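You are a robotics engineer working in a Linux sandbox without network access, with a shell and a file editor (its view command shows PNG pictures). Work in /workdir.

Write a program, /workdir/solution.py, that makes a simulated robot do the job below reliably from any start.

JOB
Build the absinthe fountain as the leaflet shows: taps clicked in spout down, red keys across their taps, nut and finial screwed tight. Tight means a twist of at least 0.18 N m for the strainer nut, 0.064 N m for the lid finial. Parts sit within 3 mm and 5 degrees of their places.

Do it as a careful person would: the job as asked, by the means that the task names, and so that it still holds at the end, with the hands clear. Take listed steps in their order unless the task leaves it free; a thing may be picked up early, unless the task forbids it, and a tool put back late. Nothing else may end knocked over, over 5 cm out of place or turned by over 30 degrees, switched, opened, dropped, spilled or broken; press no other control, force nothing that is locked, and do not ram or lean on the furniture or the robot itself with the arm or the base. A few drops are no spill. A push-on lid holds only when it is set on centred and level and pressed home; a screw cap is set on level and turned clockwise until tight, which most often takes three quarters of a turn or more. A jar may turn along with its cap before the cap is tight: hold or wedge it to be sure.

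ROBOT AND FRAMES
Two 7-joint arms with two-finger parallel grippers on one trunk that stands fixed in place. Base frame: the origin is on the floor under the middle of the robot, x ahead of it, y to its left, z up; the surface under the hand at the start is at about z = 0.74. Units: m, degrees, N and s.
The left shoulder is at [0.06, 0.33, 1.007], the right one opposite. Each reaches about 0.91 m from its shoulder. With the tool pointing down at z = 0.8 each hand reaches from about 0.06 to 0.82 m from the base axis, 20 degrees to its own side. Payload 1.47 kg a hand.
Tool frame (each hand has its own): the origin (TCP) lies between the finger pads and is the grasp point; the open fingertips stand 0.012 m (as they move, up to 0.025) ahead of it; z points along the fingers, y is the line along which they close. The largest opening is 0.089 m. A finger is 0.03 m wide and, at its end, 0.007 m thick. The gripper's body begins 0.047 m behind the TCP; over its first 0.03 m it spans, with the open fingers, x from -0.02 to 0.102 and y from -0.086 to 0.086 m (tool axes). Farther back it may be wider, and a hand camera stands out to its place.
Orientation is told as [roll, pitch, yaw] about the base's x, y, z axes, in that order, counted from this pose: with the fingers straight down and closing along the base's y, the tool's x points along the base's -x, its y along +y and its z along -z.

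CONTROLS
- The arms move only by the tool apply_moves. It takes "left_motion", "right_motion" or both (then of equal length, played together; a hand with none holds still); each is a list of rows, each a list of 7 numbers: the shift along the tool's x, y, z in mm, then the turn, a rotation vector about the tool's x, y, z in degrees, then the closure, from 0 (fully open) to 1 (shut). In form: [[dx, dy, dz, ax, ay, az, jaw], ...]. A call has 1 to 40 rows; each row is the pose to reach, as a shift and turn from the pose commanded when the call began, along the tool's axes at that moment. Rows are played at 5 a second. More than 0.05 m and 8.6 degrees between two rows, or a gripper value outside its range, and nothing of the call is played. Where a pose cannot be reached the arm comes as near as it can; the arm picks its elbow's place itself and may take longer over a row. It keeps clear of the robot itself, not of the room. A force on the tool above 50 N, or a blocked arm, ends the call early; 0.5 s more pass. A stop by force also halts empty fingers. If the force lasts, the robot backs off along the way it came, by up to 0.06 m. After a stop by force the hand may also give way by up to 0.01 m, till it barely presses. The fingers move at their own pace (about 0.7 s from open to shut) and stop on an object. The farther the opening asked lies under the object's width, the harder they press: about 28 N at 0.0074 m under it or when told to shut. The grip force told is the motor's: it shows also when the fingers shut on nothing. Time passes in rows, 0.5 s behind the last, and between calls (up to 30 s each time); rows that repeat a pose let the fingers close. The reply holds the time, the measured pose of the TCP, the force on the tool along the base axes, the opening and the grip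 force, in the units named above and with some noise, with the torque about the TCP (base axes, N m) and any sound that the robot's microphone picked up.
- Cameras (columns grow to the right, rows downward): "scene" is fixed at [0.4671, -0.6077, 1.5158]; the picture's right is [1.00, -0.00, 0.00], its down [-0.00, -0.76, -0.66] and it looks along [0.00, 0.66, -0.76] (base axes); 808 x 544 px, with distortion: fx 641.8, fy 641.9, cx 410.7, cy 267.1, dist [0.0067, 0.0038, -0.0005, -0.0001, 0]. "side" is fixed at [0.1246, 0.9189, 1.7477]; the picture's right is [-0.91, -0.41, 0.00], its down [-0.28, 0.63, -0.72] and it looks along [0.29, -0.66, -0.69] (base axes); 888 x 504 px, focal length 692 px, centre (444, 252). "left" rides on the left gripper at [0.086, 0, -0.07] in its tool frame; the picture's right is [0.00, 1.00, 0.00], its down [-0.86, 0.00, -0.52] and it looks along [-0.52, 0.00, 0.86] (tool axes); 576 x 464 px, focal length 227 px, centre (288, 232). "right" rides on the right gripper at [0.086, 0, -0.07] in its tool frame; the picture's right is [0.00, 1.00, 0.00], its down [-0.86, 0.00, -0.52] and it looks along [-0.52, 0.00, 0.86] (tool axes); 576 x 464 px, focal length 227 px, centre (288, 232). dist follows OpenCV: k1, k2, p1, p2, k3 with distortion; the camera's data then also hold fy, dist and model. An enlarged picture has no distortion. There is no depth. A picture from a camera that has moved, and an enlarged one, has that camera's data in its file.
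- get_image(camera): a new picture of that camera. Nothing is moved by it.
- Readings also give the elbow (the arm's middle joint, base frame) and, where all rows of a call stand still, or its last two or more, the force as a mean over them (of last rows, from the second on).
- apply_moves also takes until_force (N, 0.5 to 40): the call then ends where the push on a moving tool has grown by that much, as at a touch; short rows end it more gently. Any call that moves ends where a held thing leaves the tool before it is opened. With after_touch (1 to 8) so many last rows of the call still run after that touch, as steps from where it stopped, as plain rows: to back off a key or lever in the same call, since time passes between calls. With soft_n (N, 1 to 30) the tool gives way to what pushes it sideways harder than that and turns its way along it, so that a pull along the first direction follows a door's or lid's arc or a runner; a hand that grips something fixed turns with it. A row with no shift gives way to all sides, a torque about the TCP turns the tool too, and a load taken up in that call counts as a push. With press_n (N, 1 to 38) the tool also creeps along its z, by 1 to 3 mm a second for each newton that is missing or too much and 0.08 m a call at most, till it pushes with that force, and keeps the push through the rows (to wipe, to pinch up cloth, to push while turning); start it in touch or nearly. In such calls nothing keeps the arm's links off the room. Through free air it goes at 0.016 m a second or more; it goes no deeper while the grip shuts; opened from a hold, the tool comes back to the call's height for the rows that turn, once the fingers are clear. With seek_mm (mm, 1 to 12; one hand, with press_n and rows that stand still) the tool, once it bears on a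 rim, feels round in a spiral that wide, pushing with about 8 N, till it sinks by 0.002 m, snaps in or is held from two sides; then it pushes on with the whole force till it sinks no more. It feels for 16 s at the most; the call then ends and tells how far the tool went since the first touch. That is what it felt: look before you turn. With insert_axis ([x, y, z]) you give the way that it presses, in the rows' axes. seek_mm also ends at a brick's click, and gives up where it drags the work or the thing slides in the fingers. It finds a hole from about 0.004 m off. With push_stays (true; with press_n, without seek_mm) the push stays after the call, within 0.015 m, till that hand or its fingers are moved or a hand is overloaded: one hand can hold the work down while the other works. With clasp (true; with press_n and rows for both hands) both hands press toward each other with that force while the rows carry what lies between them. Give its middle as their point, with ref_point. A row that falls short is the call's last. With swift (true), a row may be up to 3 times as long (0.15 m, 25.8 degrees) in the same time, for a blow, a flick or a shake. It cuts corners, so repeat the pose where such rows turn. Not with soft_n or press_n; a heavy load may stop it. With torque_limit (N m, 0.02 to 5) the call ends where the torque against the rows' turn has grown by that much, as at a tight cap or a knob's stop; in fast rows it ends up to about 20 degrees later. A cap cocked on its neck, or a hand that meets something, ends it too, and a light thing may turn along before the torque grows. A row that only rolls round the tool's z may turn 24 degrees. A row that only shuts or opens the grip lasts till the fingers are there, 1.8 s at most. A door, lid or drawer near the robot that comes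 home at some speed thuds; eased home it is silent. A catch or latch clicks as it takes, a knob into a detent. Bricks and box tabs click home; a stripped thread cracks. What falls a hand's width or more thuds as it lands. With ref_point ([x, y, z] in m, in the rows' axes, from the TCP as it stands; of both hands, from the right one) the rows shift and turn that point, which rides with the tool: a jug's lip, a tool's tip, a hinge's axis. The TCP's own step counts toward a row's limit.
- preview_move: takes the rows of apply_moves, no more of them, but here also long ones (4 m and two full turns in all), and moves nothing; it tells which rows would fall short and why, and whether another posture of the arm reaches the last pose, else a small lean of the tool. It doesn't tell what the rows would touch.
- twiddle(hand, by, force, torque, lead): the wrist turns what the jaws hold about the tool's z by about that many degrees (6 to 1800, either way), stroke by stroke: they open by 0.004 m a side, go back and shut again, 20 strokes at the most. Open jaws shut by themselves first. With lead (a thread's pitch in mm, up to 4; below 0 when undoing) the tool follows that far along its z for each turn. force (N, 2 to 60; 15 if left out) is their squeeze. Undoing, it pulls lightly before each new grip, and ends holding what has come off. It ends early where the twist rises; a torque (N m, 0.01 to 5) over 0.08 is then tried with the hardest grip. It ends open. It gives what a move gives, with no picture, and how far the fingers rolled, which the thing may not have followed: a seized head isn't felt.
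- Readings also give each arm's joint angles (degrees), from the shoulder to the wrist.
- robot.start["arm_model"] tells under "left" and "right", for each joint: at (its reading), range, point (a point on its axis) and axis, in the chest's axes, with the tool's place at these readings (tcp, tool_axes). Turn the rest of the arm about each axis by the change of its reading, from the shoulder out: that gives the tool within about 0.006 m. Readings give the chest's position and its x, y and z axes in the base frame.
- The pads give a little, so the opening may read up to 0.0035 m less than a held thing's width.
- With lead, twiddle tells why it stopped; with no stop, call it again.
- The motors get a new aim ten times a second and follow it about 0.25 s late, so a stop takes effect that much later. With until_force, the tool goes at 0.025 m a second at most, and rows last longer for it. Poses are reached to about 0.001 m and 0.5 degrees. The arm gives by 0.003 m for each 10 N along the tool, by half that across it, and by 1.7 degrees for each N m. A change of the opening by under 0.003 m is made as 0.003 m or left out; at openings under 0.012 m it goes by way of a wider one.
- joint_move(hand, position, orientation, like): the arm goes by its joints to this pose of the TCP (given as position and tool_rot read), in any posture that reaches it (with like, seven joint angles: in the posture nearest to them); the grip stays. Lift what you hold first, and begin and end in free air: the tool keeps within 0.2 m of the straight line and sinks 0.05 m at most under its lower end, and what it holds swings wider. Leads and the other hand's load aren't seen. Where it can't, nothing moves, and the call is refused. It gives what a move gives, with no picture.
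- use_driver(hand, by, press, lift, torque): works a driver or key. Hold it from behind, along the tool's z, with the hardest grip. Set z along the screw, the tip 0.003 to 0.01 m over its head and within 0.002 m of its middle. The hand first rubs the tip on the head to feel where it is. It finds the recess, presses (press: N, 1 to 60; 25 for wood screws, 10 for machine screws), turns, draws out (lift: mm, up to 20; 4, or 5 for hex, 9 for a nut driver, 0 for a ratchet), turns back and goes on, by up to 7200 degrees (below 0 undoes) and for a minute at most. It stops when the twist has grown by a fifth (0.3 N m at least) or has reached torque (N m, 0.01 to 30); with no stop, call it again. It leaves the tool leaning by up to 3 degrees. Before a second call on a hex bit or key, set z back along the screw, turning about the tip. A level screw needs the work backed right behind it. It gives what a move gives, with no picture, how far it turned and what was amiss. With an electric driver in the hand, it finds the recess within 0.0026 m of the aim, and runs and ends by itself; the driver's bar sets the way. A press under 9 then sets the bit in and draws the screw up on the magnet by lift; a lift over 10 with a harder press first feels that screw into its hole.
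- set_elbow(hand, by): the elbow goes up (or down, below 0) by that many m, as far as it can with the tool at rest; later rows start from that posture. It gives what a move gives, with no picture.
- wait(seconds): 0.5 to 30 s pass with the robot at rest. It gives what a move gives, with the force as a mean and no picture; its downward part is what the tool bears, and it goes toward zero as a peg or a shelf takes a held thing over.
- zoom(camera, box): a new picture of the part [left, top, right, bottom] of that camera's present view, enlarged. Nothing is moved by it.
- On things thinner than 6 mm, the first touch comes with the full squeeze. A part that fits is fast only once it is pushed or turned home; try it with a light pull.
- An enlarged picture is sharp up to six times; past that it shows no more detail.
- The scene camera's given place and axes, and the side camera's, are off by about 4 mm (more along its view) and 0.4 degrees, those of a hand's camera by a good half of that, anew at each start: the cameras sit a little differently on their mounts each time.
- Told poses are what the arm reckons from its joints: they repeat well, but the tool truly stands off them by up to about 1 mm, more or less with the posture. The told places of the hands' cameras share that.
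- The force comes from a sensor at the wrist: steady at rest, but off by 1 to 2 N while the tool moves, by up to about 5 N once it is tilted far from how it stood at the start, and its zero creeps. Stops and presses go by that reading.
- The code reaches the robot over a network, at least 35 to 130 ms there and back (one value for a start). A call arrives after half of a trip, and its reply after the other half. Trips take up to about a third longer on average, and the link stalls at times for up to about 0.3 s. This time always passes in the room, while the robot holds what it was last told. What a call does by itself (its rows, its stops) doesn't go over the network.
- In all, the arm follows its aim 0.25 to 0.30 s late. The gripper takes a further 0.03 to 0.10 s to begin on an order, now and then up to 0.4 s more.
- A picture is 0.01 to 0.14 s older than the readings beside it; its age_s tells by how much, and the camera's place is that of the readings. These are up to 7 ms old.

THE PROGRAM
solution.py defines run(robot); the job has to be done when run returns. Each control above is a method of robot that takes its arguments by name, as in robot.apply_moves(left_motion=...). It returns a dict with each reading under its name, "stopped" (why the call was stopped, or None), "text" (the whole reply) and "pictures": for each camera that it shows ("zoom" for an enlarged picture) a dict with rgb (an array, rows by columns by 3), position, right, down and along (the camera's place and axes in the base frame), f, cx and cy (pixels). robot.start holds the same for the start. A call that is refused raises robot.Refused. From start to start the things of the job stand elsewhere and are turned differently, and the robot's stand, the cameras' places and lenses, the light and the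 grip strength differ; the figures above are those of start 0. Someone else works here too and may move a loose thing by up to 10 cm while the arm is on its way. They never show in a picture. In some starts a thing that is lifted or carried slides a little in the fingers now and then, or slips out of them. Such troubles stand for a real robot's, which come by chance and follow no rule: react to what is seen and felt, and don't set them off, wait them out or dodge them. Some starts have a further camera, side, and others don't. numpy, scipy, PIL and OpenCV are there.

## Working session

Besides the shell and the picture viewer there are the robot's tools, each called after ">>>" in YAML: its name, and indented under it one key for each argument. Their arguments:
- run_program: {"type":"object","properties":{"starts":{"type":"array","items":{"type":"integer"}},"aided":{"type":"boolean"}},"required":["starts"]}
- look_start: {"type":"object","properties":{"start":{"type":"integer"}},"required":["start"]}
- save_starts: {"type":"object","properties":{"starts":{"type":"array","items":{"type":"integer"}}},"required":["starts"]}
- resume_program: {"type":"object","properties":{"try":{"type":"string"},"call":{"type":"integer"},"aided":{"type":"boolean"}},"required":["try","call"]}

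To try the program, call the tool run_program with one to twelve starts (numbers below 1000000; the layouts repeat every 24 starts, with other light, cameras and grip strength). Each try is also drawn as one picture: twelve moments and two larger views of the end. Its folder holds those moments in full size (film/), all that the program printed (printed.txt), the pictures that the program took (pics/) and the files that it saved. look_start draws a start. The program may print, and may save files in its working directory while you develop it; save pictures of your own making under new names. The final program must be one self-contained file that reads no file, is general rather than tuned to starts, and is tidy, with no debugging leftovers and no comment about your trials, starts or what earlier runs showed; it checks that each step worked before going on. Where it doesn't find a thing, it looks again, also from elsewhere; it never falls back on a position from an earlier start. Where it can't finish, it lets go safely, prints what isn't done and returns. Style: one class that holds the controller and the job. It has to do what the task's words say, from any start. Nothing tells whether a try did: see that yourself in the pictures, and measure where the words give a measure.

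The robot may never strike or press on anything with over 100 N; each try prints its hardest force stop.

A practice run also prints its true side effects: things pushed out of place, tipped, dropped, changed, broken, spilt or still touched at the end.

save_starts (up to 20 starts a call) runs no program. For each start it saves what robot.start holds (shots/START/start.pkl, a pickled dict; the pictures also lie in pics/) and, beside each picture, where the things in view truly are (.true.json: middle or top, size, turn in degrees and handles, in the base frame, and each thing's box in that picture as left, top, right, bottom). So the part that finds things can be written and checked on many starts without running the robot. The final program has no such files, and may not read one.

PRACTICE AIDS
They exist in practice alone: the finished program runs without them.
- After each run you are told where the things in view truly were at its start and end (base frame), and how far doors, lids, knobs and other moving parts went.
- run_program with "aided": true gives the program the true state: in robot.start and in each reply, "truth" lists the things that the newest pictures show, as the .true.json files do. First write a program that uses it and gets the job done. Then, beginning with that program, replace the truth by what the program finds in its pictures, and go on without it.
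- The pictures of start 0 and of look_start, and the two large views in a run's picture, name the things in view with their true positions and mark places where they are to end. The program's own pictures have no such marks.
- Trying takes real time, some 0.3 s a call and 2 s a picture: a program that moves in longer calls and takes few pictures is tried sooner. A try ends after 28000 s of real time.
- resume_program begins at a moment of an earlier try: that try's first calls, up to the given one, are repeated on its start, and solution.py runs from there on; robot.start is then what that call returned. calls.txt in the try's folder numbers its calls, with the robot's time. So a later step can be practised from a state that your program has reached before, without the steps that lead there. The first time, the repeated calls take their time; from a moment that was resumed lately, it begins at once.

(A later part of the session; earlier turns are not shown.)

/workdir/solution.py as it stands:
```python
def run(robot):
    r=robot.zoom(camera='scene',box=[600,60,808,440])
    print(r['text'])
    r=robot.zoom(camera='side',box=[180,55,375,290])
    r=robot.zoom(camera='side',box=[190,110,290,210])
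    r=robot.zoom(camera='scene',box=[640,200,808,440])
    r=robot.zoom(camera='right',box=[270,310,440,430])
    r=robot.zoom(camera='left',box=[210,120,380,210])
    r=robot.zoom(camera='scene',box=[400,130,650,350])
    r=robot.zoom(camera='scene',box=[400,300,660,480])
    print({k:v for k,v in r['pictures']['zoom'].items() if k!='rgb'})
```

```bash
cd /workdir; mkdir -p dev; cat > dev/xlib.py <<'E'
import numpy as np, cv2, math, pickle, time
from scipy.spatial.transform import Rotation as Rot
R0=np.diag([-1.,1.,-1.])
def rpy(r,p,y): return Rot.from_euler('xyz',[r,p,y],degrees=True).as_matrix()@R0
def rz(a): return Rot.from_euler('z',a,degrees=True).as_matrix()
def ry(a): return Rot.from_euler('y',a,degrees=True).as_matrix()
def rx(a): return Rot.from_euler('x',a,degrees=True).as_matrix()
CAMP=np.array([0.086,0,-0.07]); CAMA=np.array([-0.517,0,0.856])
class X:
    def __init__(s,robot):
        s.r=robot; s.last=robot.start; s.jaw={'left':0.,'right':0.}; s.n=0; s.shots=[]
        for h in s.jaw:
            s.jaw[h]=0. if s.last[h+'_grip_force']<5 and s.last[h+'_grip_width']>0.085 else (1. if s.last[h+'_grip_force']>5 else 1-s.last[h+'_grip_width']/0.0887)
    def pose(s,h): return np.array(s.last[h+'_position']), rpy(*s.last[h+'_tool_rot'])
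    def rows(s,h,way,jaw=None,step=0.04,turn=8.):
        p0,Q0=s.pose(h); rows=[]; p,Q=p0,Q0
        j=s.jaw[h] if jaw is None else jaw
        for (p1,Q1) in way:
            p1=p if p1 is None else np.array(p1,float); Q1=Q if Q1 is None else Q1
            rv=Rot.from_matrix(Q.T@Q1).as_rotvec()
            n=max(1,int(math.ceil(max(np.linalg.norm(p1-p)/step,np.degrees(np.linalg.norm(rv))/turn))))
            for i in range(1,n+1):
                pp=p+(p1-p)*i/n; QQ=Q@Rot.from_rotvec(rv*i/n).as_matrix()
                rows.append((pp,QQ))
            p,Q=p1,Q1
        return rows,j
    def go(s,h,*way,jaw=None,step=0.04,turn=8.,hold=0,say=True,**kw):
        rows,j=s.rows(h,way,jaw,step,turn); s.jaw[h]=j
        rows+= [rows[-1]]*hold
        while rows:
            p0,Q0=s.pose(h); ch,rows=rows[:38],rows[38:]
            m=[list(Q0.T@(p-p0)*1000)+list(Rot.from_matrix(Q0.T@Q).as_rotvec(degrees=True))+[j] for p,Q in ch]
            s.last=s.r.apply_moves(**{h+'_motion':[[float(v) for v in r] for r in m]},**kw)
            if s.last['stopped']: break
        if say: s.say(h,ch[-1][0])
        return s.last
    def say(s,h,t=None):
        L=s.last
        print(f"t={L['clock']} {h} p={L[h+'_position']} r={L[h+'_tool_rot']} F={L[h+'_ft_force']} M={L[h+'_moment']} w={L[h+'_grip_width']} g={L[h+'_grip_force']}", '' if t is None else f"err={np.round((np.array(L[h+'_position'])-t)*1000,1)}", L['stopped'] or '', L.get('sound',''))
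    def grip(s,h,w):
        s.jaw[h]=float(np.clip(1-w/0.0887,0,1))
        s.last=s.r.apply_moves(**{h+'_motion':[[0,0,0,0,0,0,s.jaw[h]]]*2}); s.say(h)
    def aim(s,h,pt,dist,Q):
        return np.array(pt)-Q@(CAMP+dist*CAMA)
    def pic(s,cam,name=None,pt=None,half=None,box=None):
        if pt is not None:
            if cam in('left','right'):
                p,Q=s.pose(cam); c=p+Q@CAMP; A=Q@CAMA; Rr=Q[:,1]; D=np.cross(A,Rr); f=227.1; cx,cy=288,232; W,H=576,464
            else:
                P=s.r.start['pictures'][cam]; c=P['position'];A=P['along'];Rr=P['right'];D=P['down'];f=P['f'];cx=P['cx'];cy=P['cy'];H,W=P['rgb'].shape[:2]
            d=np.array(pt)-c; z=d@A; u=cx+f*(d@Rr)/z; v=cy+f*(d@D)/z; hw=f*half/z; hh=hw*H/W
            box=[u-hw,v-hh,u+hw,v+hh]
        r=s.r.zoom(camera=cam,box=[float(b) for b in box]) if box is not None else s.r.get_image(camera=cam)
        P=r['pictures']['zoom' if box is not None else cam]
        s.n+=1; name=name or f'p{s.n}'
        cv2.imwrite(f'x_{name}.png',P['rgb'][...,::-1])
        P=dict(P); P['read']={k:v for k,v in r.items() if k not in('pictures','text')}; P['box']=box
        pickle.dump(P,open(f'x_{name}.pkl','wb'))
        return P
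E
cat > dev/mk.sh <<'E'
#!/bin/bash
cat /workdir/dev/xlib.py /workdir/dev/$1 > /workdir/solution.py
E
chmod +x dev/mk.sh
cat > dev/e1.py <<'E'
def run(robot):
    x=X(robot)
    r=x.go('left',([0.35,0.35,1.1],None))
    print(r['text']); print(r.keys(), list(r['pictures']))
    x.go('right',([0.55,-0.12,1.1],rpy(0,-20,0)),([0.66,-0.02,1.06],rpy(0,-20,0)))
    x.pic('right','leaf')
    for i,u in enumerate([170,290,410]):
        for j,v in enumerate([130,220,310]):
            x.pic('right',f'leaf{i}{j}',box=[u-70,v-56,u+70,v+56])
    print(x.last['text'])
E
dev/mk.sh e1.py
```

```text
(no output)
```

>>> run_program:
  starts: [0]

```text
start 0: the program ran to its end; ended at 5 s after 12 calls; force stops 0; side effects: none; picture: runs/004_start0/film.png
truly, at the start (base frame, m): stem sleeve middle [0.747, 0.102, 0.79], turned -127.0 degrees; tap hub middle [0.734, -0.205, 0.755], turned 86.0 degrees; tap key middle [0.484, -0.231, 0.756], turned -24.0 degrees; tap key middle [0.375, -0.135, 0.756], turned 171.0 degrees; tap key middle [0.716, 0.025, 0.756], turned 16.0 degrees; tap key middle [0.496, 0.023, 0.756], turned -84.0 degrees; bowl seal middle [0.542, -0.246, 0.744], turned -179.0 degrees; fountain bowl middle [0.7, 0.233, 0.782], turned -132.0 degrees; fountain lid middle [0.547, 0.33, 0.765], turned 90.0 degrees; drip tap middle [0.418, 0.281, 0.761], turned -84.0 degrees; drip tap middle [0.424, 0.229, 0.761], turned -84.0 degrees; drip tap middle [0.429, 0.177, 0.761], turned -84.0 degrees; drip tap middle [0.434, 0.126, 0.761], turned -84.0 degrees; strainer nut middle [0.523, -0.067, 0.752], turned -173.0 degrees; lid finial middle [0.653, -0.169, 0.751], turned 165.0 degrees; tap holder middle [0.432, 0.204, 0.748], turned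 -84.0 degrees
truly, at the end (base frame, m): stem sleeve middle [0.747, 0.102, 0.79], turned -127.0 degrees; tap hub middle [0.734, -0.205, 0.755], turned 86.0 degrees; tap key middle [0.484, -0.231, 0.756], turned -24.0 degrees; tap key middle [0.375, -0.135, 0.756], turned 171.0 degrees; tap key middle [0.716, 0.025, 0.756], turned 16.0 degrees; tap key middle [0.496, 0.023, 0.756], turned -84.0 degrees; bowl seal middle [0.542, -0.246, 0.744], turned -179.0 degrees; fountain bowl middle [0.7, 0.233, 0.782], turned -132.0 degrees; fountain lid middle [0.547, 0.33, 0.765], turned 90.0 degrees; drip tap middle [0.418, 0.281, 0.761], turned -84.0 degrees; drip tap middle [0.424, 0.229, 0.761], turned -84.0 degrees; drip tap middle [0.429, 0.177, 0.761], turned -84.0 degrees; drip tap middle [0.434, 0.126, 0.761], turned -84.0 degrees; strainer nut middle [0.523, -0.067, 0.752], turned -173.0 degrees; lid finial middle [0.653, -0.169, 0.751], turned 165.0 degrees; carrying post middle [0.42, 0.485, 0.825], turned 90.0 degrees
t=1.8 left p=[0.3498, 0.35, 1.1] r=[-0.2, -0.1, 0.0] F=[0.2, -0.3, -0.2] M=[0.04, 0.03, 0.01] w=0.0887 g=0.0 err=[-0.2  0.   0. ]  
clock: 1.8
left_position: [0.3498, 0.35, 1.1]
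left_tool_rot: [-0.2, -0.1, 0.0]
left_ft_force: [0.2, -0.3, -0.2]
left_moment: [0.04, 0.03, 0.01]
left_grip_width: 0.0887
left_grip_force: 0.0
left_joint angles: [30.6, -40.2, -22.3, 126.4, -14.1, 91.4, -167.2]
left_elbow: [-0.0609, 0.425, 1.2619]
right_position: [0.4206, -0.1932, 1.0562]
right_tool_rot: [0.0, 0.0, 0.0]
right_ft_force: [0.0, -0.1, -0.1]
right_moment: [0.02, 0.0, 0.0]
right_grip_width: 0.0887
right_grip_force: 0.0
right_joint angles: [81.6, -30.2, -47.7, 119.8, -22.1, 82.2, -138.8]
right_elbow: [0.081, -0.451, 1.278]
left joints allow a turn about the tool's z of: [80.0, -360.0]
chest position: [-0.0001, -0.0001, 1.0069]
chest axes: [[1.0, 0.0001, 0.0], [-0.0001, 1.0, 0.0], [0.0, 0.0, 1.0]]
dict_keys(['stopped', 'text', 'clock', 'left_position', 'left_tool_rot', 'left_ft_force', 'left_moment', 'left_grip_width', 'left_grip_force', 'left_joint angles', 'left_elbow', 'right_position', 'right_tool_rot', 'right_ft_force', 'right_moment', 'right_grip_width', 'right_grip_force', 'right_joint angles', 'right_elbow', "left joints allow a turn about the tool's z of", 'chest position', 'chest axes', 'pictures']) []
t=4.0 right p=[0.6609, -0.02, 1.0612] r=[-0.1, -19.9, -0.1] F=[0.2, 0.2, 0.6] M=[-0.03, 0.04, -0.01] w=0.0887 g=0.1 err=[0.9 0.  1.2]  
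clock: 4.0
left_position: [0.3499, 0.3497, 1.0999]
left_tool_rot: [0.0, 0.0, 0.0]
left_ft_force: [-0.4, -0.1, 0.3]
left_moment: [0.0, -0.04, 0.0]
left_grip_width: 0.0887
left_grip_force: 0.2
left_joint angles: [30.7, -40.1, -22.2, 126.3, -14.1, 91.5, -167.1]
left_elbow: [-0.0599, 0.4241, 1.2621]
right_position: [0.6609, -0.02, 1.0612]
right_tool_rot: [-0.1, -19.9, -0.1]
right_ft_force: [0.2, 0.2, 0.6]
right_moment: [-0.03, 0.04, -0.01]
right_grip_width: 0.0887
right_grip_force: 0.1
right_joint angles: [63.6, 35.8, -51.5, 70.7, 21.3, 66.6, -162.6]
right_elbow: [0.1851, -0.1709, 1.2248]
right joints allow a turn about the tool's z of: [350.0, -20.0]
chest position: [-0.0001, -0.0001, 1.0069]
chest axes: [[1.0, 0.0001, 0.0], [-0.0001, 1.0, 0.0], [0.0, 0.0, 1.0]]
```

```bash
cd /workdir; ls runs/004_start0 ; cat > dev/sheet.py <<'E'
import sys,cv2,numpy as np,glob
out=sys.argv[1]; cols=int(sys.argv[2]); sc=float(sys.argv[3]); fs=sys.argv[4:]
ims=[cv2.imread(f) for f in fs]
W,H=int(ims[0].shape[1]*sc),int(ims[0].shape[0]*sc)
o=[]
for f,i in zip(fs,ims):
    k=min(W/i.shape[1],H/i.shape[0]); i=cv2.resize(i,(int(i.shape[1]*k),int(i.shape[0]*k)),interpolation=cv2.INTER_AREA)
    c=np.zeros((H,W,3),np.uint8); c[:i.shape[0],:i.shape[1]]=i
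    cv2.putText(c,f.split('/')[-1][:-4],(3,12),0,0.42,(0,255,255),1); o.append(c)
while len(o)%cols: o.append(np.zeros((H,W,3),np.uint8))
cv2.imwrite(out,np.vstack([np.hstack(o[i:i+cols]) for i in range(0,len(o),cols)]))
E
python3 - <<'E'
import cv2,numpy as np
d='/workdir/runs/004_start0/'
im=np.vstack([np.hstack([cv2.imread(d+f'x_leaf{i}{j}.png') for i in range(3)]) for j in range(3)])
cv2.imwrite('/workdir/tmp/a.png',im[::-1,::-1])
E
```

```text
calls.txt
film
film.png
pics
printed.txt
solution.py
x_leaf.pkl
x_leaf.png
x_leaf00.pkl
x_leaf00.png
x_leaf01.pkl
x_leaf01.png
x_leaf02.pkl
x_leaf02.png
x_leaf10.pkl
x_leaf10.png
x_leaf11.pkl
x_leaf11.png
x_leaf12.pkl
x_leaf12.png
x_leaf20.pkl
x_leaf20.png
x_leaf21.pkl
x_leaf21.png
x_leaf22.pkl
x_leaf22.png
```

View /workdir/tmp/a.png

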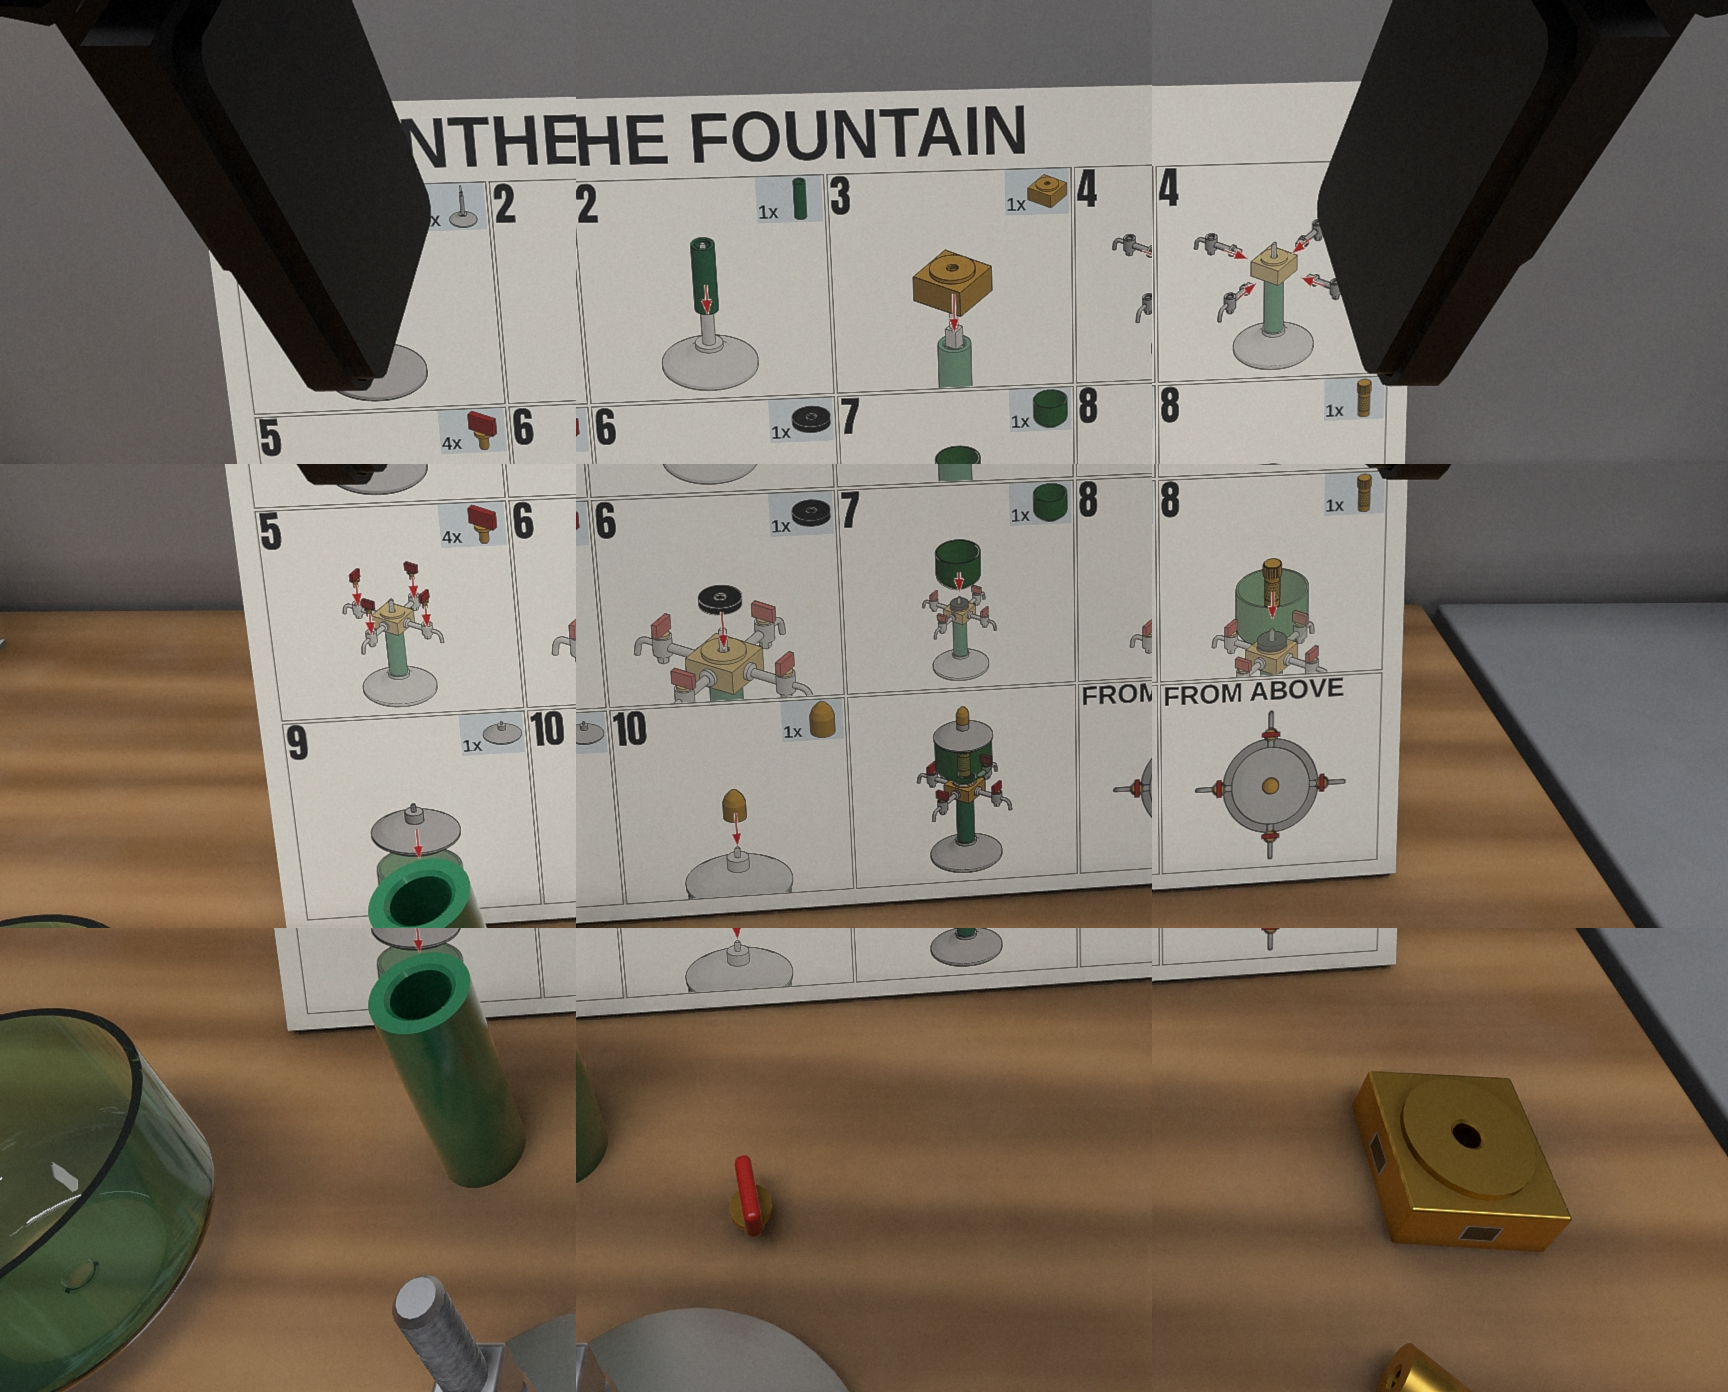

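```bash
cd /workdir; cat > dev/geo.py <<'E'
import numpy as np, pickle, json, cv2
def load(f):
    P=pickle.load(open(f,'rb')); return P
def ray(P,u,v):
    d=np.array(P['along'])+np.array(P['right'])*(u-P['cx'])/P['f']+np.array(P['down'])*(v-P['cy'])/P['f']
    return np.array(P['position']),d/np.linalg.norm(d)
def onz(P,u,v,z):
    o,d=ray(P,u,v); return o+d*(z-o[2])/d[2]
def proj(P,X):
    d=np.array(X)-P['position']; z=d@P['along']
    return np.stack([P['cx']+P['f']*(d@P['right'])/z,P['cy']+P['f']*(d@P['down'])/z],-1)
def tri(obs):
    A=np.zeros((3,3));b=np.zeros(3)
    for P,u,v in obs:
        o,d=ray(P,u,v); M=np.eye(3)-np.outer(d,d); A+=M; b+=M@o
    return np.linalg.solve(A,b)
E
python3 - <<'E'
import sys; sys.path.insert(0,'/workdir/dev')
from geo import *
px={0:(514,279),1:(483,322),2:(1237-808,338),3:(413,826-544),4:(1184-808,887-544),5:(484,266),6:(1251-808,286),7:(470,820-544),8:(1279-808,900-544),9:(334,288),10:(1108-808,324),11:(496,850-544),12:(1194-808,826-544)}
for s,(u,v) in px.items():
    st=load(f'/workdir/shots/{s}/start.pkl'); p=onz(st['pictures']['scene'],u,v,0.748)
    print(s,p.round(3),'dL %.3f dR %.3f'%(np.hypot(p[0]-.06,p[1]-.33),np.hypot(p[0]-.06,p[1]+.33)))
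E
cat > dev/e2.py <<'E'
def run(robot):
    x=X(robot)
    x.go('left',([0.35,0.4,1.1],None))
    F=np.array([0.625,0.035,0.74])
    # stem from the side, nearly level
    Q=rpy(0,-50,20)
    x.go('right',([0.45,-0.1,1.05],rpy(0,-25,10)),(x.aim('right',F+[0,0,0.13],0.24,Q),Q))
    x.pic('right','stem0')
    x.pic('right','stem1',F+[0,0,0.16],0.05)
    x.pic('right','stem2',F+[0,0,0.03],0.085)
    x.pic('right','stem3',F+[0,0,0.1],0.14)
    Q=rpy(0,-50,70)
    x.go('right',(x.aim('right',F+[0,0,0.13],0.24,Q),Q))
    x.pic('right','stem4',F+[0,0,0.16],0.05)
    x.pic('right','stem5',F+[0,0,0.03],0.085)
    x.pic('right','stem6',F+[0,0,0.1],0.14)
    x.pic('scene','gr0',x.pose('right')[0]-x.pose('right')[1][:,2]*0.08,0.22)
    x.pic('right','tap0',[0.434,0.126,0.761],0.06)
    # level view from the front edge
    Q=rpy(0,-55,0)
    x.go('right',([0.42,-0.15,0.95],Q),(x.aim('right',[0.375,-0.135,0.765],0.2,Q)+[0,0,0.02],Q))
    x.pic('right','key0',[0.375,-0.135,0.756],0.03)
    x.pic('right','nut0',[0.523,-0.067,0.752],0.04)
    x.pic('right','fin0',[0.653,-0.169,0.751],0.035)
    x.pic('right','hub0',[0.734,-0.205,0.755],0.05)
    x.pic('right','seal0',[0.542,-0.246,0.744],0.04)
    x.pic('scene','gr1',x.pose('right')[0]-x.pose('right')[1][:,2]*0.08,0.22)
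    x.go('right',([0.3,0.0,0.9],Q),([0.33,0.2,0.85],Q))
    x.pic('right','tap1',[0.434,0.126,0.761],0.05)
    x.pic('right','tap2',[0.424,0.229,0.761],0.04)
    x.pic('right','lid0',[0.547,0.33,0.765],0.075)
    x.pic('right','bowl0',[0.7,0.233,0.782],0.075)
    x.go('right',([0.35,-0.1,1.0],Q),([0.45,-0.1,1.05],rpy(0,0,0)))
E
dev/mk.sh e2.py
```

```text
0 [0.629 0.034 0.748] dL 0.641 dR 0.675
1 [ 0.618 -0.059  0.748] dL 0.680 dR 0.620
2 [ 0.669 -0.059  0.748] dL 0.722 dR 0.666
3 [ 0.614 -0.023  0.748] dL 0.657 dR 0.633
4 [0.615 0.091 0.748] dL 0.604 dR 0.697
5 [ 0.617 -0.05   0.748] dL 0.674 dR 0.623
6 [ 0.72  -0.067  0.748] dL 0.771 dR 0.711
7 [0.669 0.081 0.748] dL 0.658 dR 0.735
8 [0.633 0.088 0.748] dL 0.622 dR 0.709
9 [ 0.618 -0.013  0.748] dL 0.655 dR 0.642
10 [ 0.626 -0.009  0.748] dL 0.660 dR 0.651
11 [0.718 0.089 0.748] dL 0.701 dR 0.780
12 [0.663 0.032 0.748] dL 0.672 dR 0.703
```

>>> run_program:
  starts: [0]

```text
start 0: the program ran to its end; ended at 20 s after 25 calls; force stops 0; side effects: none; picture: runs/005_start0/film.png
truly, at the start (base frame, m): stem sleeve middle [0.747, 0.102, 0.79], turned -127.0 degrees; tap hub middle [0.734, -0.205, 0.755], turned 86.0 degrees; tap key middle [0.484, -0.231, 0.756], turned -24.0 degrees; tap key middle [0.375, -0.135, 0.756], turned 171.0 degrees; tap key middle [0.716, 0.025, 0.756], turned 16.0 degrees; tap key middle [0.496, 0.023, 0.756], turned -84.0 degrees; bowl seal middle [0.542, -0.246, 0.744], turned -179.0 degrees; fountain bowl middle [0.7, 0.233, 0.782], turned -132.0 degrees; fountain lid middle [0.547, 0.33, 0.765], turned 90.0 degrees; drip tap middle [0.418, 0.281, 0.761], turned -84.0 degrees; drip tap middle [0.424, 0.229, 0.761], turned -84.0 degrees; drip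 tap middle [0.429, 0.177, 0.761], turned -84.0 degrees; drip tap middle [0.434, 0.126, 0.761], turned -84.0 degrees; strainer nut middle [0.523, -0.067, 0.752], turned -173.0 degrees; lid finial middle [0.653, -0.169, 0.751], turned 165.0 degrees; tap holder middle [0.432, 0.204, 0.748], turned -84.0 degrees
truly, at the end (base frame, m): stem sleeve middle [0.747, 0.102, 0.79], turned -127.0 degrees; tap hub middle [0.734, -0.205, 0.755], turned 86.0 degrees; tap key middle [0.484, -0.231, 0.756], turned -24.0 degrees; tap key middle [0.375, -0.135, 0.756], turned 171.0 degrees; tap key middle [0.716, 0.025, 0.756], turned 16.0 degrees; tap key middle [0.496, 0.023, 0.756], turned -84.0 degrees; bowl seal middle [0.542, -0.246, 0.744], turned -179.0 degrees; fountain bowl middle [0.7, 0.233, 0.782], turned -132.0 degrees; fountain lid middle [0.547, 0.33, 0.765], turned 90.0 degrees; drip tap middle [0.418, 0.281, 0.761], turned -84.0 degrees; drip tap middle [0.424, 0.229, 0.761], turned -84.0 degrees; drip tap middle [0.429, 0.177, 0.761], turned -84.0 degrees; drip tap middle [0.434, 0.126, 0.761], turned -84.0 degrees; strainer nut middle [0.523, -0.067, 0.752], turned -173.0 degrees; lid finial middle [0.653, -0.169, 0.751], turned 165.0 degrees; carrying post middle [0.42, 0.485, 0.825], turned 90.0 degrees
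t=2.0 left p=[0.3494, 0.4003, 1.0996] r=[-0.2, 0.0, 0.0] F=[0.1, 0.2, -0.1] M=[-0.05, 0.02, 0.01] w=0.0887 g=0.0 err=[-0.6  0.3 -0.4]  
t=4.5 right p=[0.5047, -0.0093, 0.9281] r=[0.5, -50.1, 19.5] F=[0.1, 0.1, 0.1] M=[-0.02, 0.03, 0.0] w=0.0887 g=0.1 err=[ 0.2 -0.4  0.2]  
t=7.7 right p=[0.5812, -0.0858, 0.9272] r=[-0.4, -49.6, 70.6] F=[0.2, -0.2, -0.2] M=[0.0, 0.06, 0.02] w=0.0887 g=0.1 err=[ 0.1 -0.3 -0.7]  
t=11.8 right p=[0.2815, -0.1334, 0.8298] r=[0.2, -55.1, -0.2] F=[0.3, 0.1, -0.1] M=[0.0, 0.01, 0.0] w=0.0887 g=0.1 err=[-0.6  1.6  1. ]  
t=15.4 right p=[0.3306, 0.2009, 0.8495] r=[0.1, -54.8, -0.1] F=[0.0, -0.1, -0.1] M=[0.01, -0.01, 0.02] w=0.0887 g=0.1 err=[ 0.6  0.9 -0.5]  
t=19.8 right p=[0.4494, -0.101, 1.0514] r=[0.0, 0.3, 0.0] F=[-0.1, 0.2, 0.0] M=[-0.02, -0.01, 0.01] w=0.0887 g=0.0 err=[-0.6 -1.   1.4]
```

```bash
cd /workdir/runs/005_start0; python3 ../../dev/sheet.py ../../tmp/a.png 3 1 x_stem{1,2,3,4,5,6}.png;  python3 ../../dev/sheet.py ../../tmp/b.png 3 1 x_{tap0,tap1,tap2,key0,nut0,fin0,hub0,lid0,bowl0}.png; python3 ../../dev/sheet.py ../../tmp/c.png 2 1 x_gr0.png x_gr1.png
```

```text
(no output)
```

View /workdir/tmp/a.png

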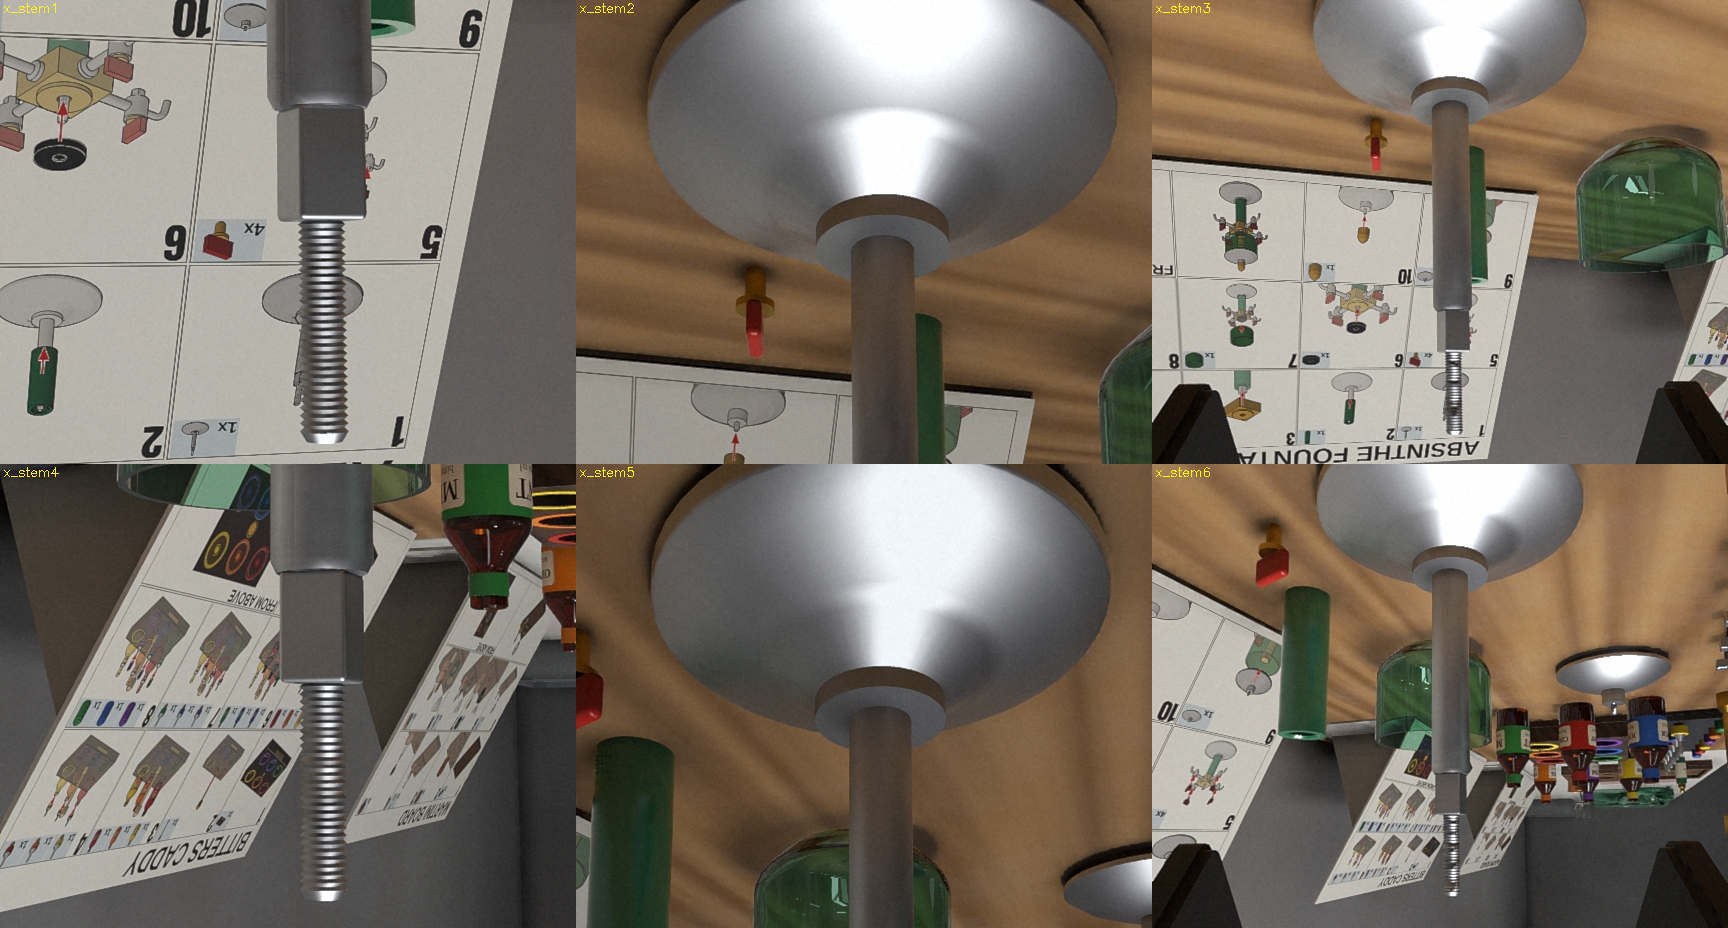

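View /workdir/tmp/b.png

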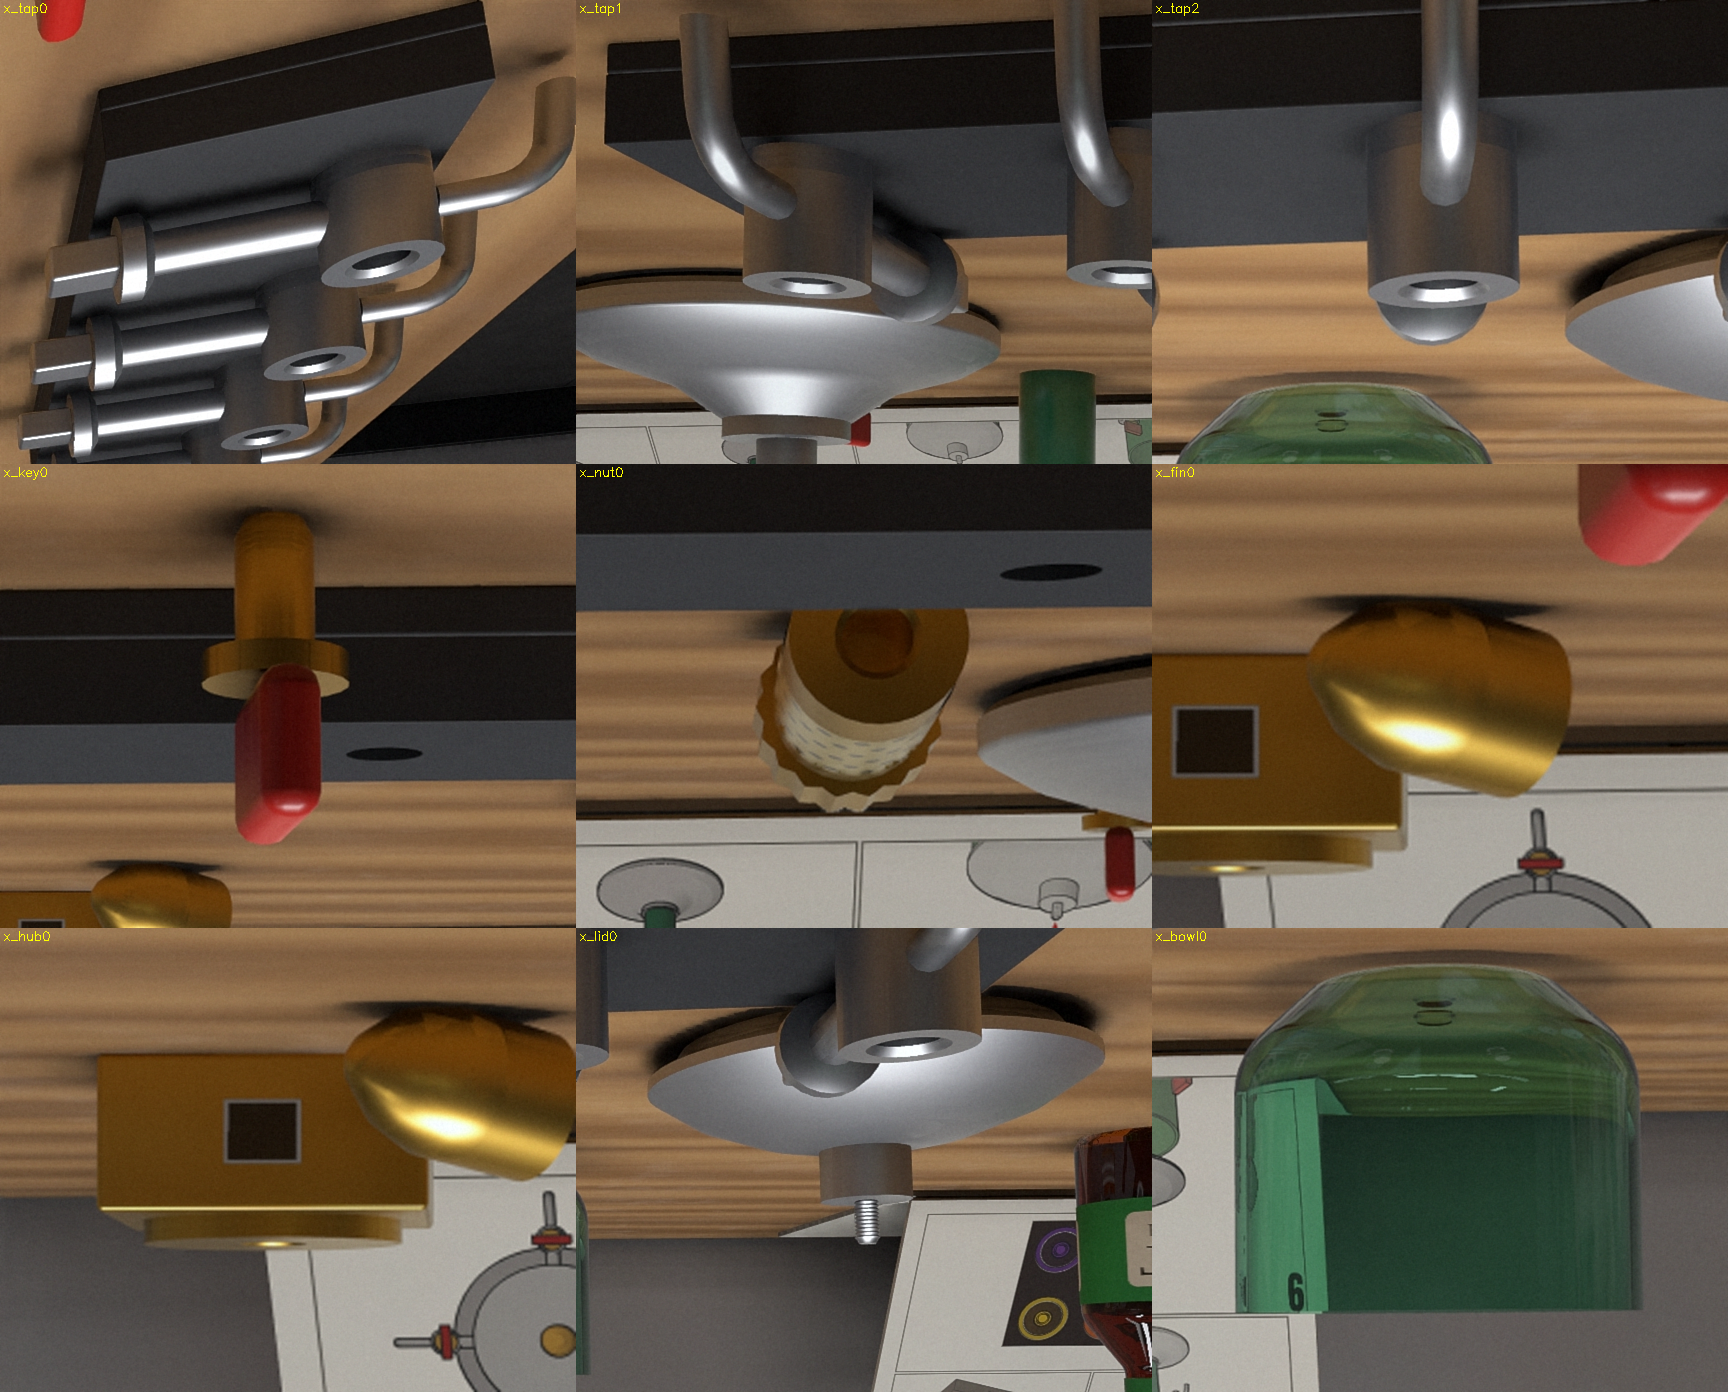

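View /workdir/tmp/c.png

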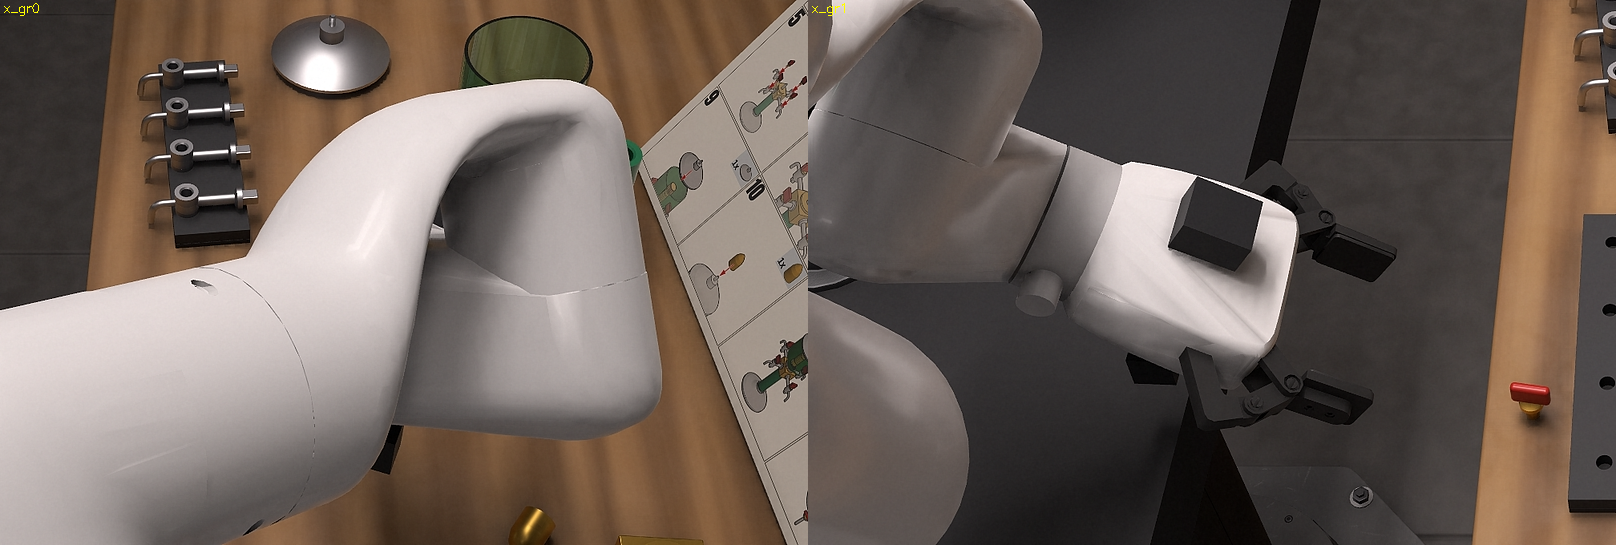

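```bash
cd /workdir; python3 - <<'E'
import sys; sys.path.insert(0,'/workdir/dev')
from geo import *
np.set_printoptions(precision=4,suppress=True)
L=lambda n: load(f'/workdir/runs/005_start0/x_{n}.pkl')
s1,s4=L('stem1'),L('stem4')
T=tri([(s1,324,441),(s4,322,435)]); print('top',T)
def side(P,C,u,v):
    # intersect with vertical plane through C facing the camera -> (lateral, z)
    o,d=ray(P,u,v); n=np.array([*(C[:2]-o[:2]),0]); n/=np.linalg.norm(n)
    p=o+d*((C-o)@n)/(d@n); t=np.array([-n[1],n[0],0]); return np.array([(p-C)@t*1000,(p[2]-0.74)*1000]).round(1)
def rep(n,C,pts):
    P=L(n); print(n,'cam',P['position'],{k:tuple(float(a) for a in side(P,np.array(C),*p)) for k,p in pts.items()})
rep('stem1',T,dict(tipL=(307,442),tipR=(341,442),thrL=(301,430),thrR=(349,430),sqtL=(278,219),sqtR=(366,217),sqbL=(277,112),sqbR=(364,105),rndL=(267,90),rndR=(372,90)))
rep('stem2',T,dict(fL=(648-576,105),fR=(1117-576,115),cL=(816-576,245),cR=(949-576,245),cbL=(817-576,228),sL=(851-576,255),sR=(914-576,255)))
rep('key0',[.375,-.135,.756],dict(bL=(250,514-464),bR=(296,514-464),pL=(235,540-464),pR=(314,540-464),c0L=(202,655-464),c0R=(349,655-464),c1L=(202,682-464),c1R=(349,682-464),top=(278,825-464),hl=(263,780-464),hr=(321,780-464)))
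rep('hub0',[.707,-.203,.755],dict(bL=(98,1057-928),tL=(100,1209-928),tR=(428,1207-928),s0=(223,1099-928),s1=(301,1163-928),i0=(228,1104-928),i1=(297,1158-928)))
rep('hub0',[.734,-.205,.755],dict(bossL=(145,1238-928),bossR=(402,1238-928),boss0=(145,1218-928)))
rep('lid0',[.547,.33,.765],dict(L=(648-576,1098-928),R=(1105-576,1052-928),L0=(648-576,1085-928),bossL=(820-576,1153-928),bossR=(912-576,1150-928),btL=(822-576,1199-928),btR=(913-576,1195-928),stL=(855-576,1235-928),stR=(879-576,1235-928),top=(867-576,1243-928),skL=(680-576,1050-928)))
rep('bowl0',[.7,.233,.782],dict(L=(1236-1152,1312-928),R=(1640-1152,1310-928),kL=(1236-1152,1085-928),mL=(1265-1152,1035-928),bL=(1335-1152,975-928),bR=(1540-1152,975-928),h0=(1415-1152,1004-928),h1=(1453-1152,1004-928),h2=(1415-1152,1018-928)))
rep('fin0',[.653,-.169,.751],dict(tip=(1308-1152,670-464),e0=(1555-1152,640-464),e1=(1520-1152,797-464),b=(1440-1152,600-464),t=(1400-1152,760-464)))
rep('tap2',[.411,.228,.761],dict(L=(1368-1152,293),R=(1519-1152,287),hL=(1398-1152,291),hR=(1491-1152,288),iL=(1409-1152,290),iR=(1480-1152,288),bL=(1368-1152,130)))
# tap from the side, in the vertical plane of its axis
P=L('tap0'); C=np.array([.434,.126,.761]); a=np.array([np.cos(np.radians(6)),np.sin(np.radians(6)),0]); n=np.cross([0,0,1],a)
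for k,(u,v) in dict(top=(383,263),topL=(321,276),topR=(444,251),bodyb=(372,168),pegend=(50,275),colL=(122,262),colR=(150,256),coltop=(133,304),colbot=(128,215),armT=(240,256),armB=(235,218),spout0=(441,203),bend=(545,160),spend=(555,85)).items():
    o,d=ray(P,u,v); p=o+d*((C-o)@n)/(d@n); print(k,round((p-C)@a*1000,1),round((p[2]-.74)*1000,1),end=' | ')
E
```

```text
top [0.62   0.0405 0.9349]
stem1 cam [ 0.4014 -0.0459  0.9073] {'tipL': (-2.8, 194.9), 'tipR': (2.9, 194.9), 'thrL': (-3.8, 192.9), 'thrR': (4.2, 192.9), 'sqtL': (-7.6, 157.6), 'sqtR': (7.5, 157.3), 'sqbL': (-7.8, 139.0), 'sqbR': (7.4, 137.8), 'rndL': (-9.5, 135.1), 'rndR': (8.8, 135.2)}
stem2 cam [ 0.4013 -0.0459  0.9073] {'fL': (-71.6, -12.1), 'fR': (69.1, -5.5), 'cL': (-20.3, 34.4), 'cR': (18.5, 35.1), 'cbL': (-20.1, 29.0), 'sL': (-10.1, 37.7), 'sR': (8.3, 38.1)}
key0 cam [ 0.1745 -0.133   0.8   ] {'bL': (-3.5, -3.0), 'bR': (1.3, -3.1), 'pL': (-5.1, -0.3), 'pR': (3.2, -0.3), 'c0L': (-8.5, 12.0), 'c0R': (6.9, 12.0), 'c1L': (-8.5, 14.8), 'c1R': (6.8, 14.8), 'top': (-0.6, 29.9), 'hl': (-2.1, 25.2), 'hr': (3.9, 25.2)}
hub0 cam [ 0.1745 -0.1329  0.8002] {'bL': (-28.7, -0.5), 'tL': (-28.0, 24.6), 'tR': (25.6, 23.8), 's0': (-8.3, 6.2), 's1': (4.6, 16.7), 'i0': (-7.4, 7.0), 'i1': (4.0, 15.9)}
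hub0 cam [ 0.1745 -0.1329  0.8002] {'bossL': (-23.3, 27.8), 'bossR': (20.9, 27.5), 'boss0': (-23.3, 24.3)}
lid0 cam [0.2234 0.2008 0.8204] {'L': (-55.0, 4.9), 'R': (56.0, 2.5), 'L0': (-54.9, 1.2), 'bossL': (-10.4, 23.2), 'bossR': (11.9, 23.9), 'btL': (-10.2, 35.4), 'btR': (11.8, 35.5), 'stL': (-2.3, 45.3), 'stR': (3.5, 45.5), 'top': (0.5, 47.5), 'skL': (-46.0, -7.8)}
bowl0 cam [0.2234 0.2008 0.8204] {'L': (-53.1, 82.5), 'R': (51.5, 82.0), 'kL': (-53.3, 22.8), 'mL': (-45.6, 9.6), 'bL': (-27.1, -6.1), 'bR': (26.6, -5.5), 'h0': (-6.1, 1.8), 'h1': (3.9, 1.9), 'h2': (-6.1, 5.5)}
fin0 cam [ 0.1746 -0.133   0.8002] {'tip': (-16.3, 7.2), 'e0': (16.3, 2.9), 'e1': (11.7, 23.9), 'b': (1.0, -2.3), 't': (-4.1, 19.0)}
tap2 cam [0.2234 0.2009 0.8203] {'L': (-10.1, 33.1), 'R': (9.3, 33.0), 'hL': (-6.2, 33.0), 'hR': (5.8, 33.0), 'iL': (-4.8, 32.9), 'iR': (4.4, 33.0), 'bL': (-10.0, 11.3)}
top -14.8 32.2 | topL -4.6 32.7 | topR -24.5 31.8 | bodyb -15.1 11.4 | pegend 43.0 21.9 | colL 29.3 21.9 | colR 24.2 21.7 | coltop 28.1 31.9 | colbot 27.3 11.3 | armT 8.4 25.3 | armB 8.5 16.7 | spout0 -25.1 21.6 | bend -41.6 16.7 | spend -44.8 1.5 | 
```

```bash
cd /workdir; cat > dev/e3.py <<'E'
def run(robot):
    x=X(robot)
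    F=np.array([0.627,0.034,0.74])
    # hand seen from the side by the other hand
    x.go('left',([0.45,0.2,1.1],rpy(0,0,0)))
    Q=rpy(0,-59,90)
    x.go('right',([0.45,-0.2,1.1],rpy(0,-30,45)),(x.aim('right',[0.45,0.2,1.17],0.4,Q),Q))
    x.pic('right','hand0',[0.45,0.2,1.17],0.2)
    x.go('left',(None,rpy(0,0,-90)))
    x.pic('right','hand1',[0.45,0.2,1.17],0.2)
    x.pic('right','hand2',[0.45,0.2,1.12],0.1)
    x.pic('left','own0')
    x.grip('left',0.03)
    x.pic('right','hand3',[0.45,0.2,1.12],0.1)
    x.pic('left','own1')
    x.grip('left',0.0)
    x.pic('right','hand4',[0.45,0.2,1.12],0.1)
    x.pic('left','own2')
    x.go('right',([0.45,-0.2,1.1],rpy(0,-30,45)),([0.42,-0.25,1.1],rpy(0,0,0)))
    x.go('left',([0.55,0.034,1.0],rpy(0,0,0)),([0.53,0.034,0.775],None))
    x.pic('scene','f0',F,0.15)
    x.go('left',([0.60,0.034,0.775],None),until_force=8,step=0.004)
    x.pic('scene','f1',F,0.15)
    x.go('left',([0.53,0.034,0.775],None),([0.5,0.034,1.0],None))
E
dev/mk.sh e3.py
```

```text
(no output)
```

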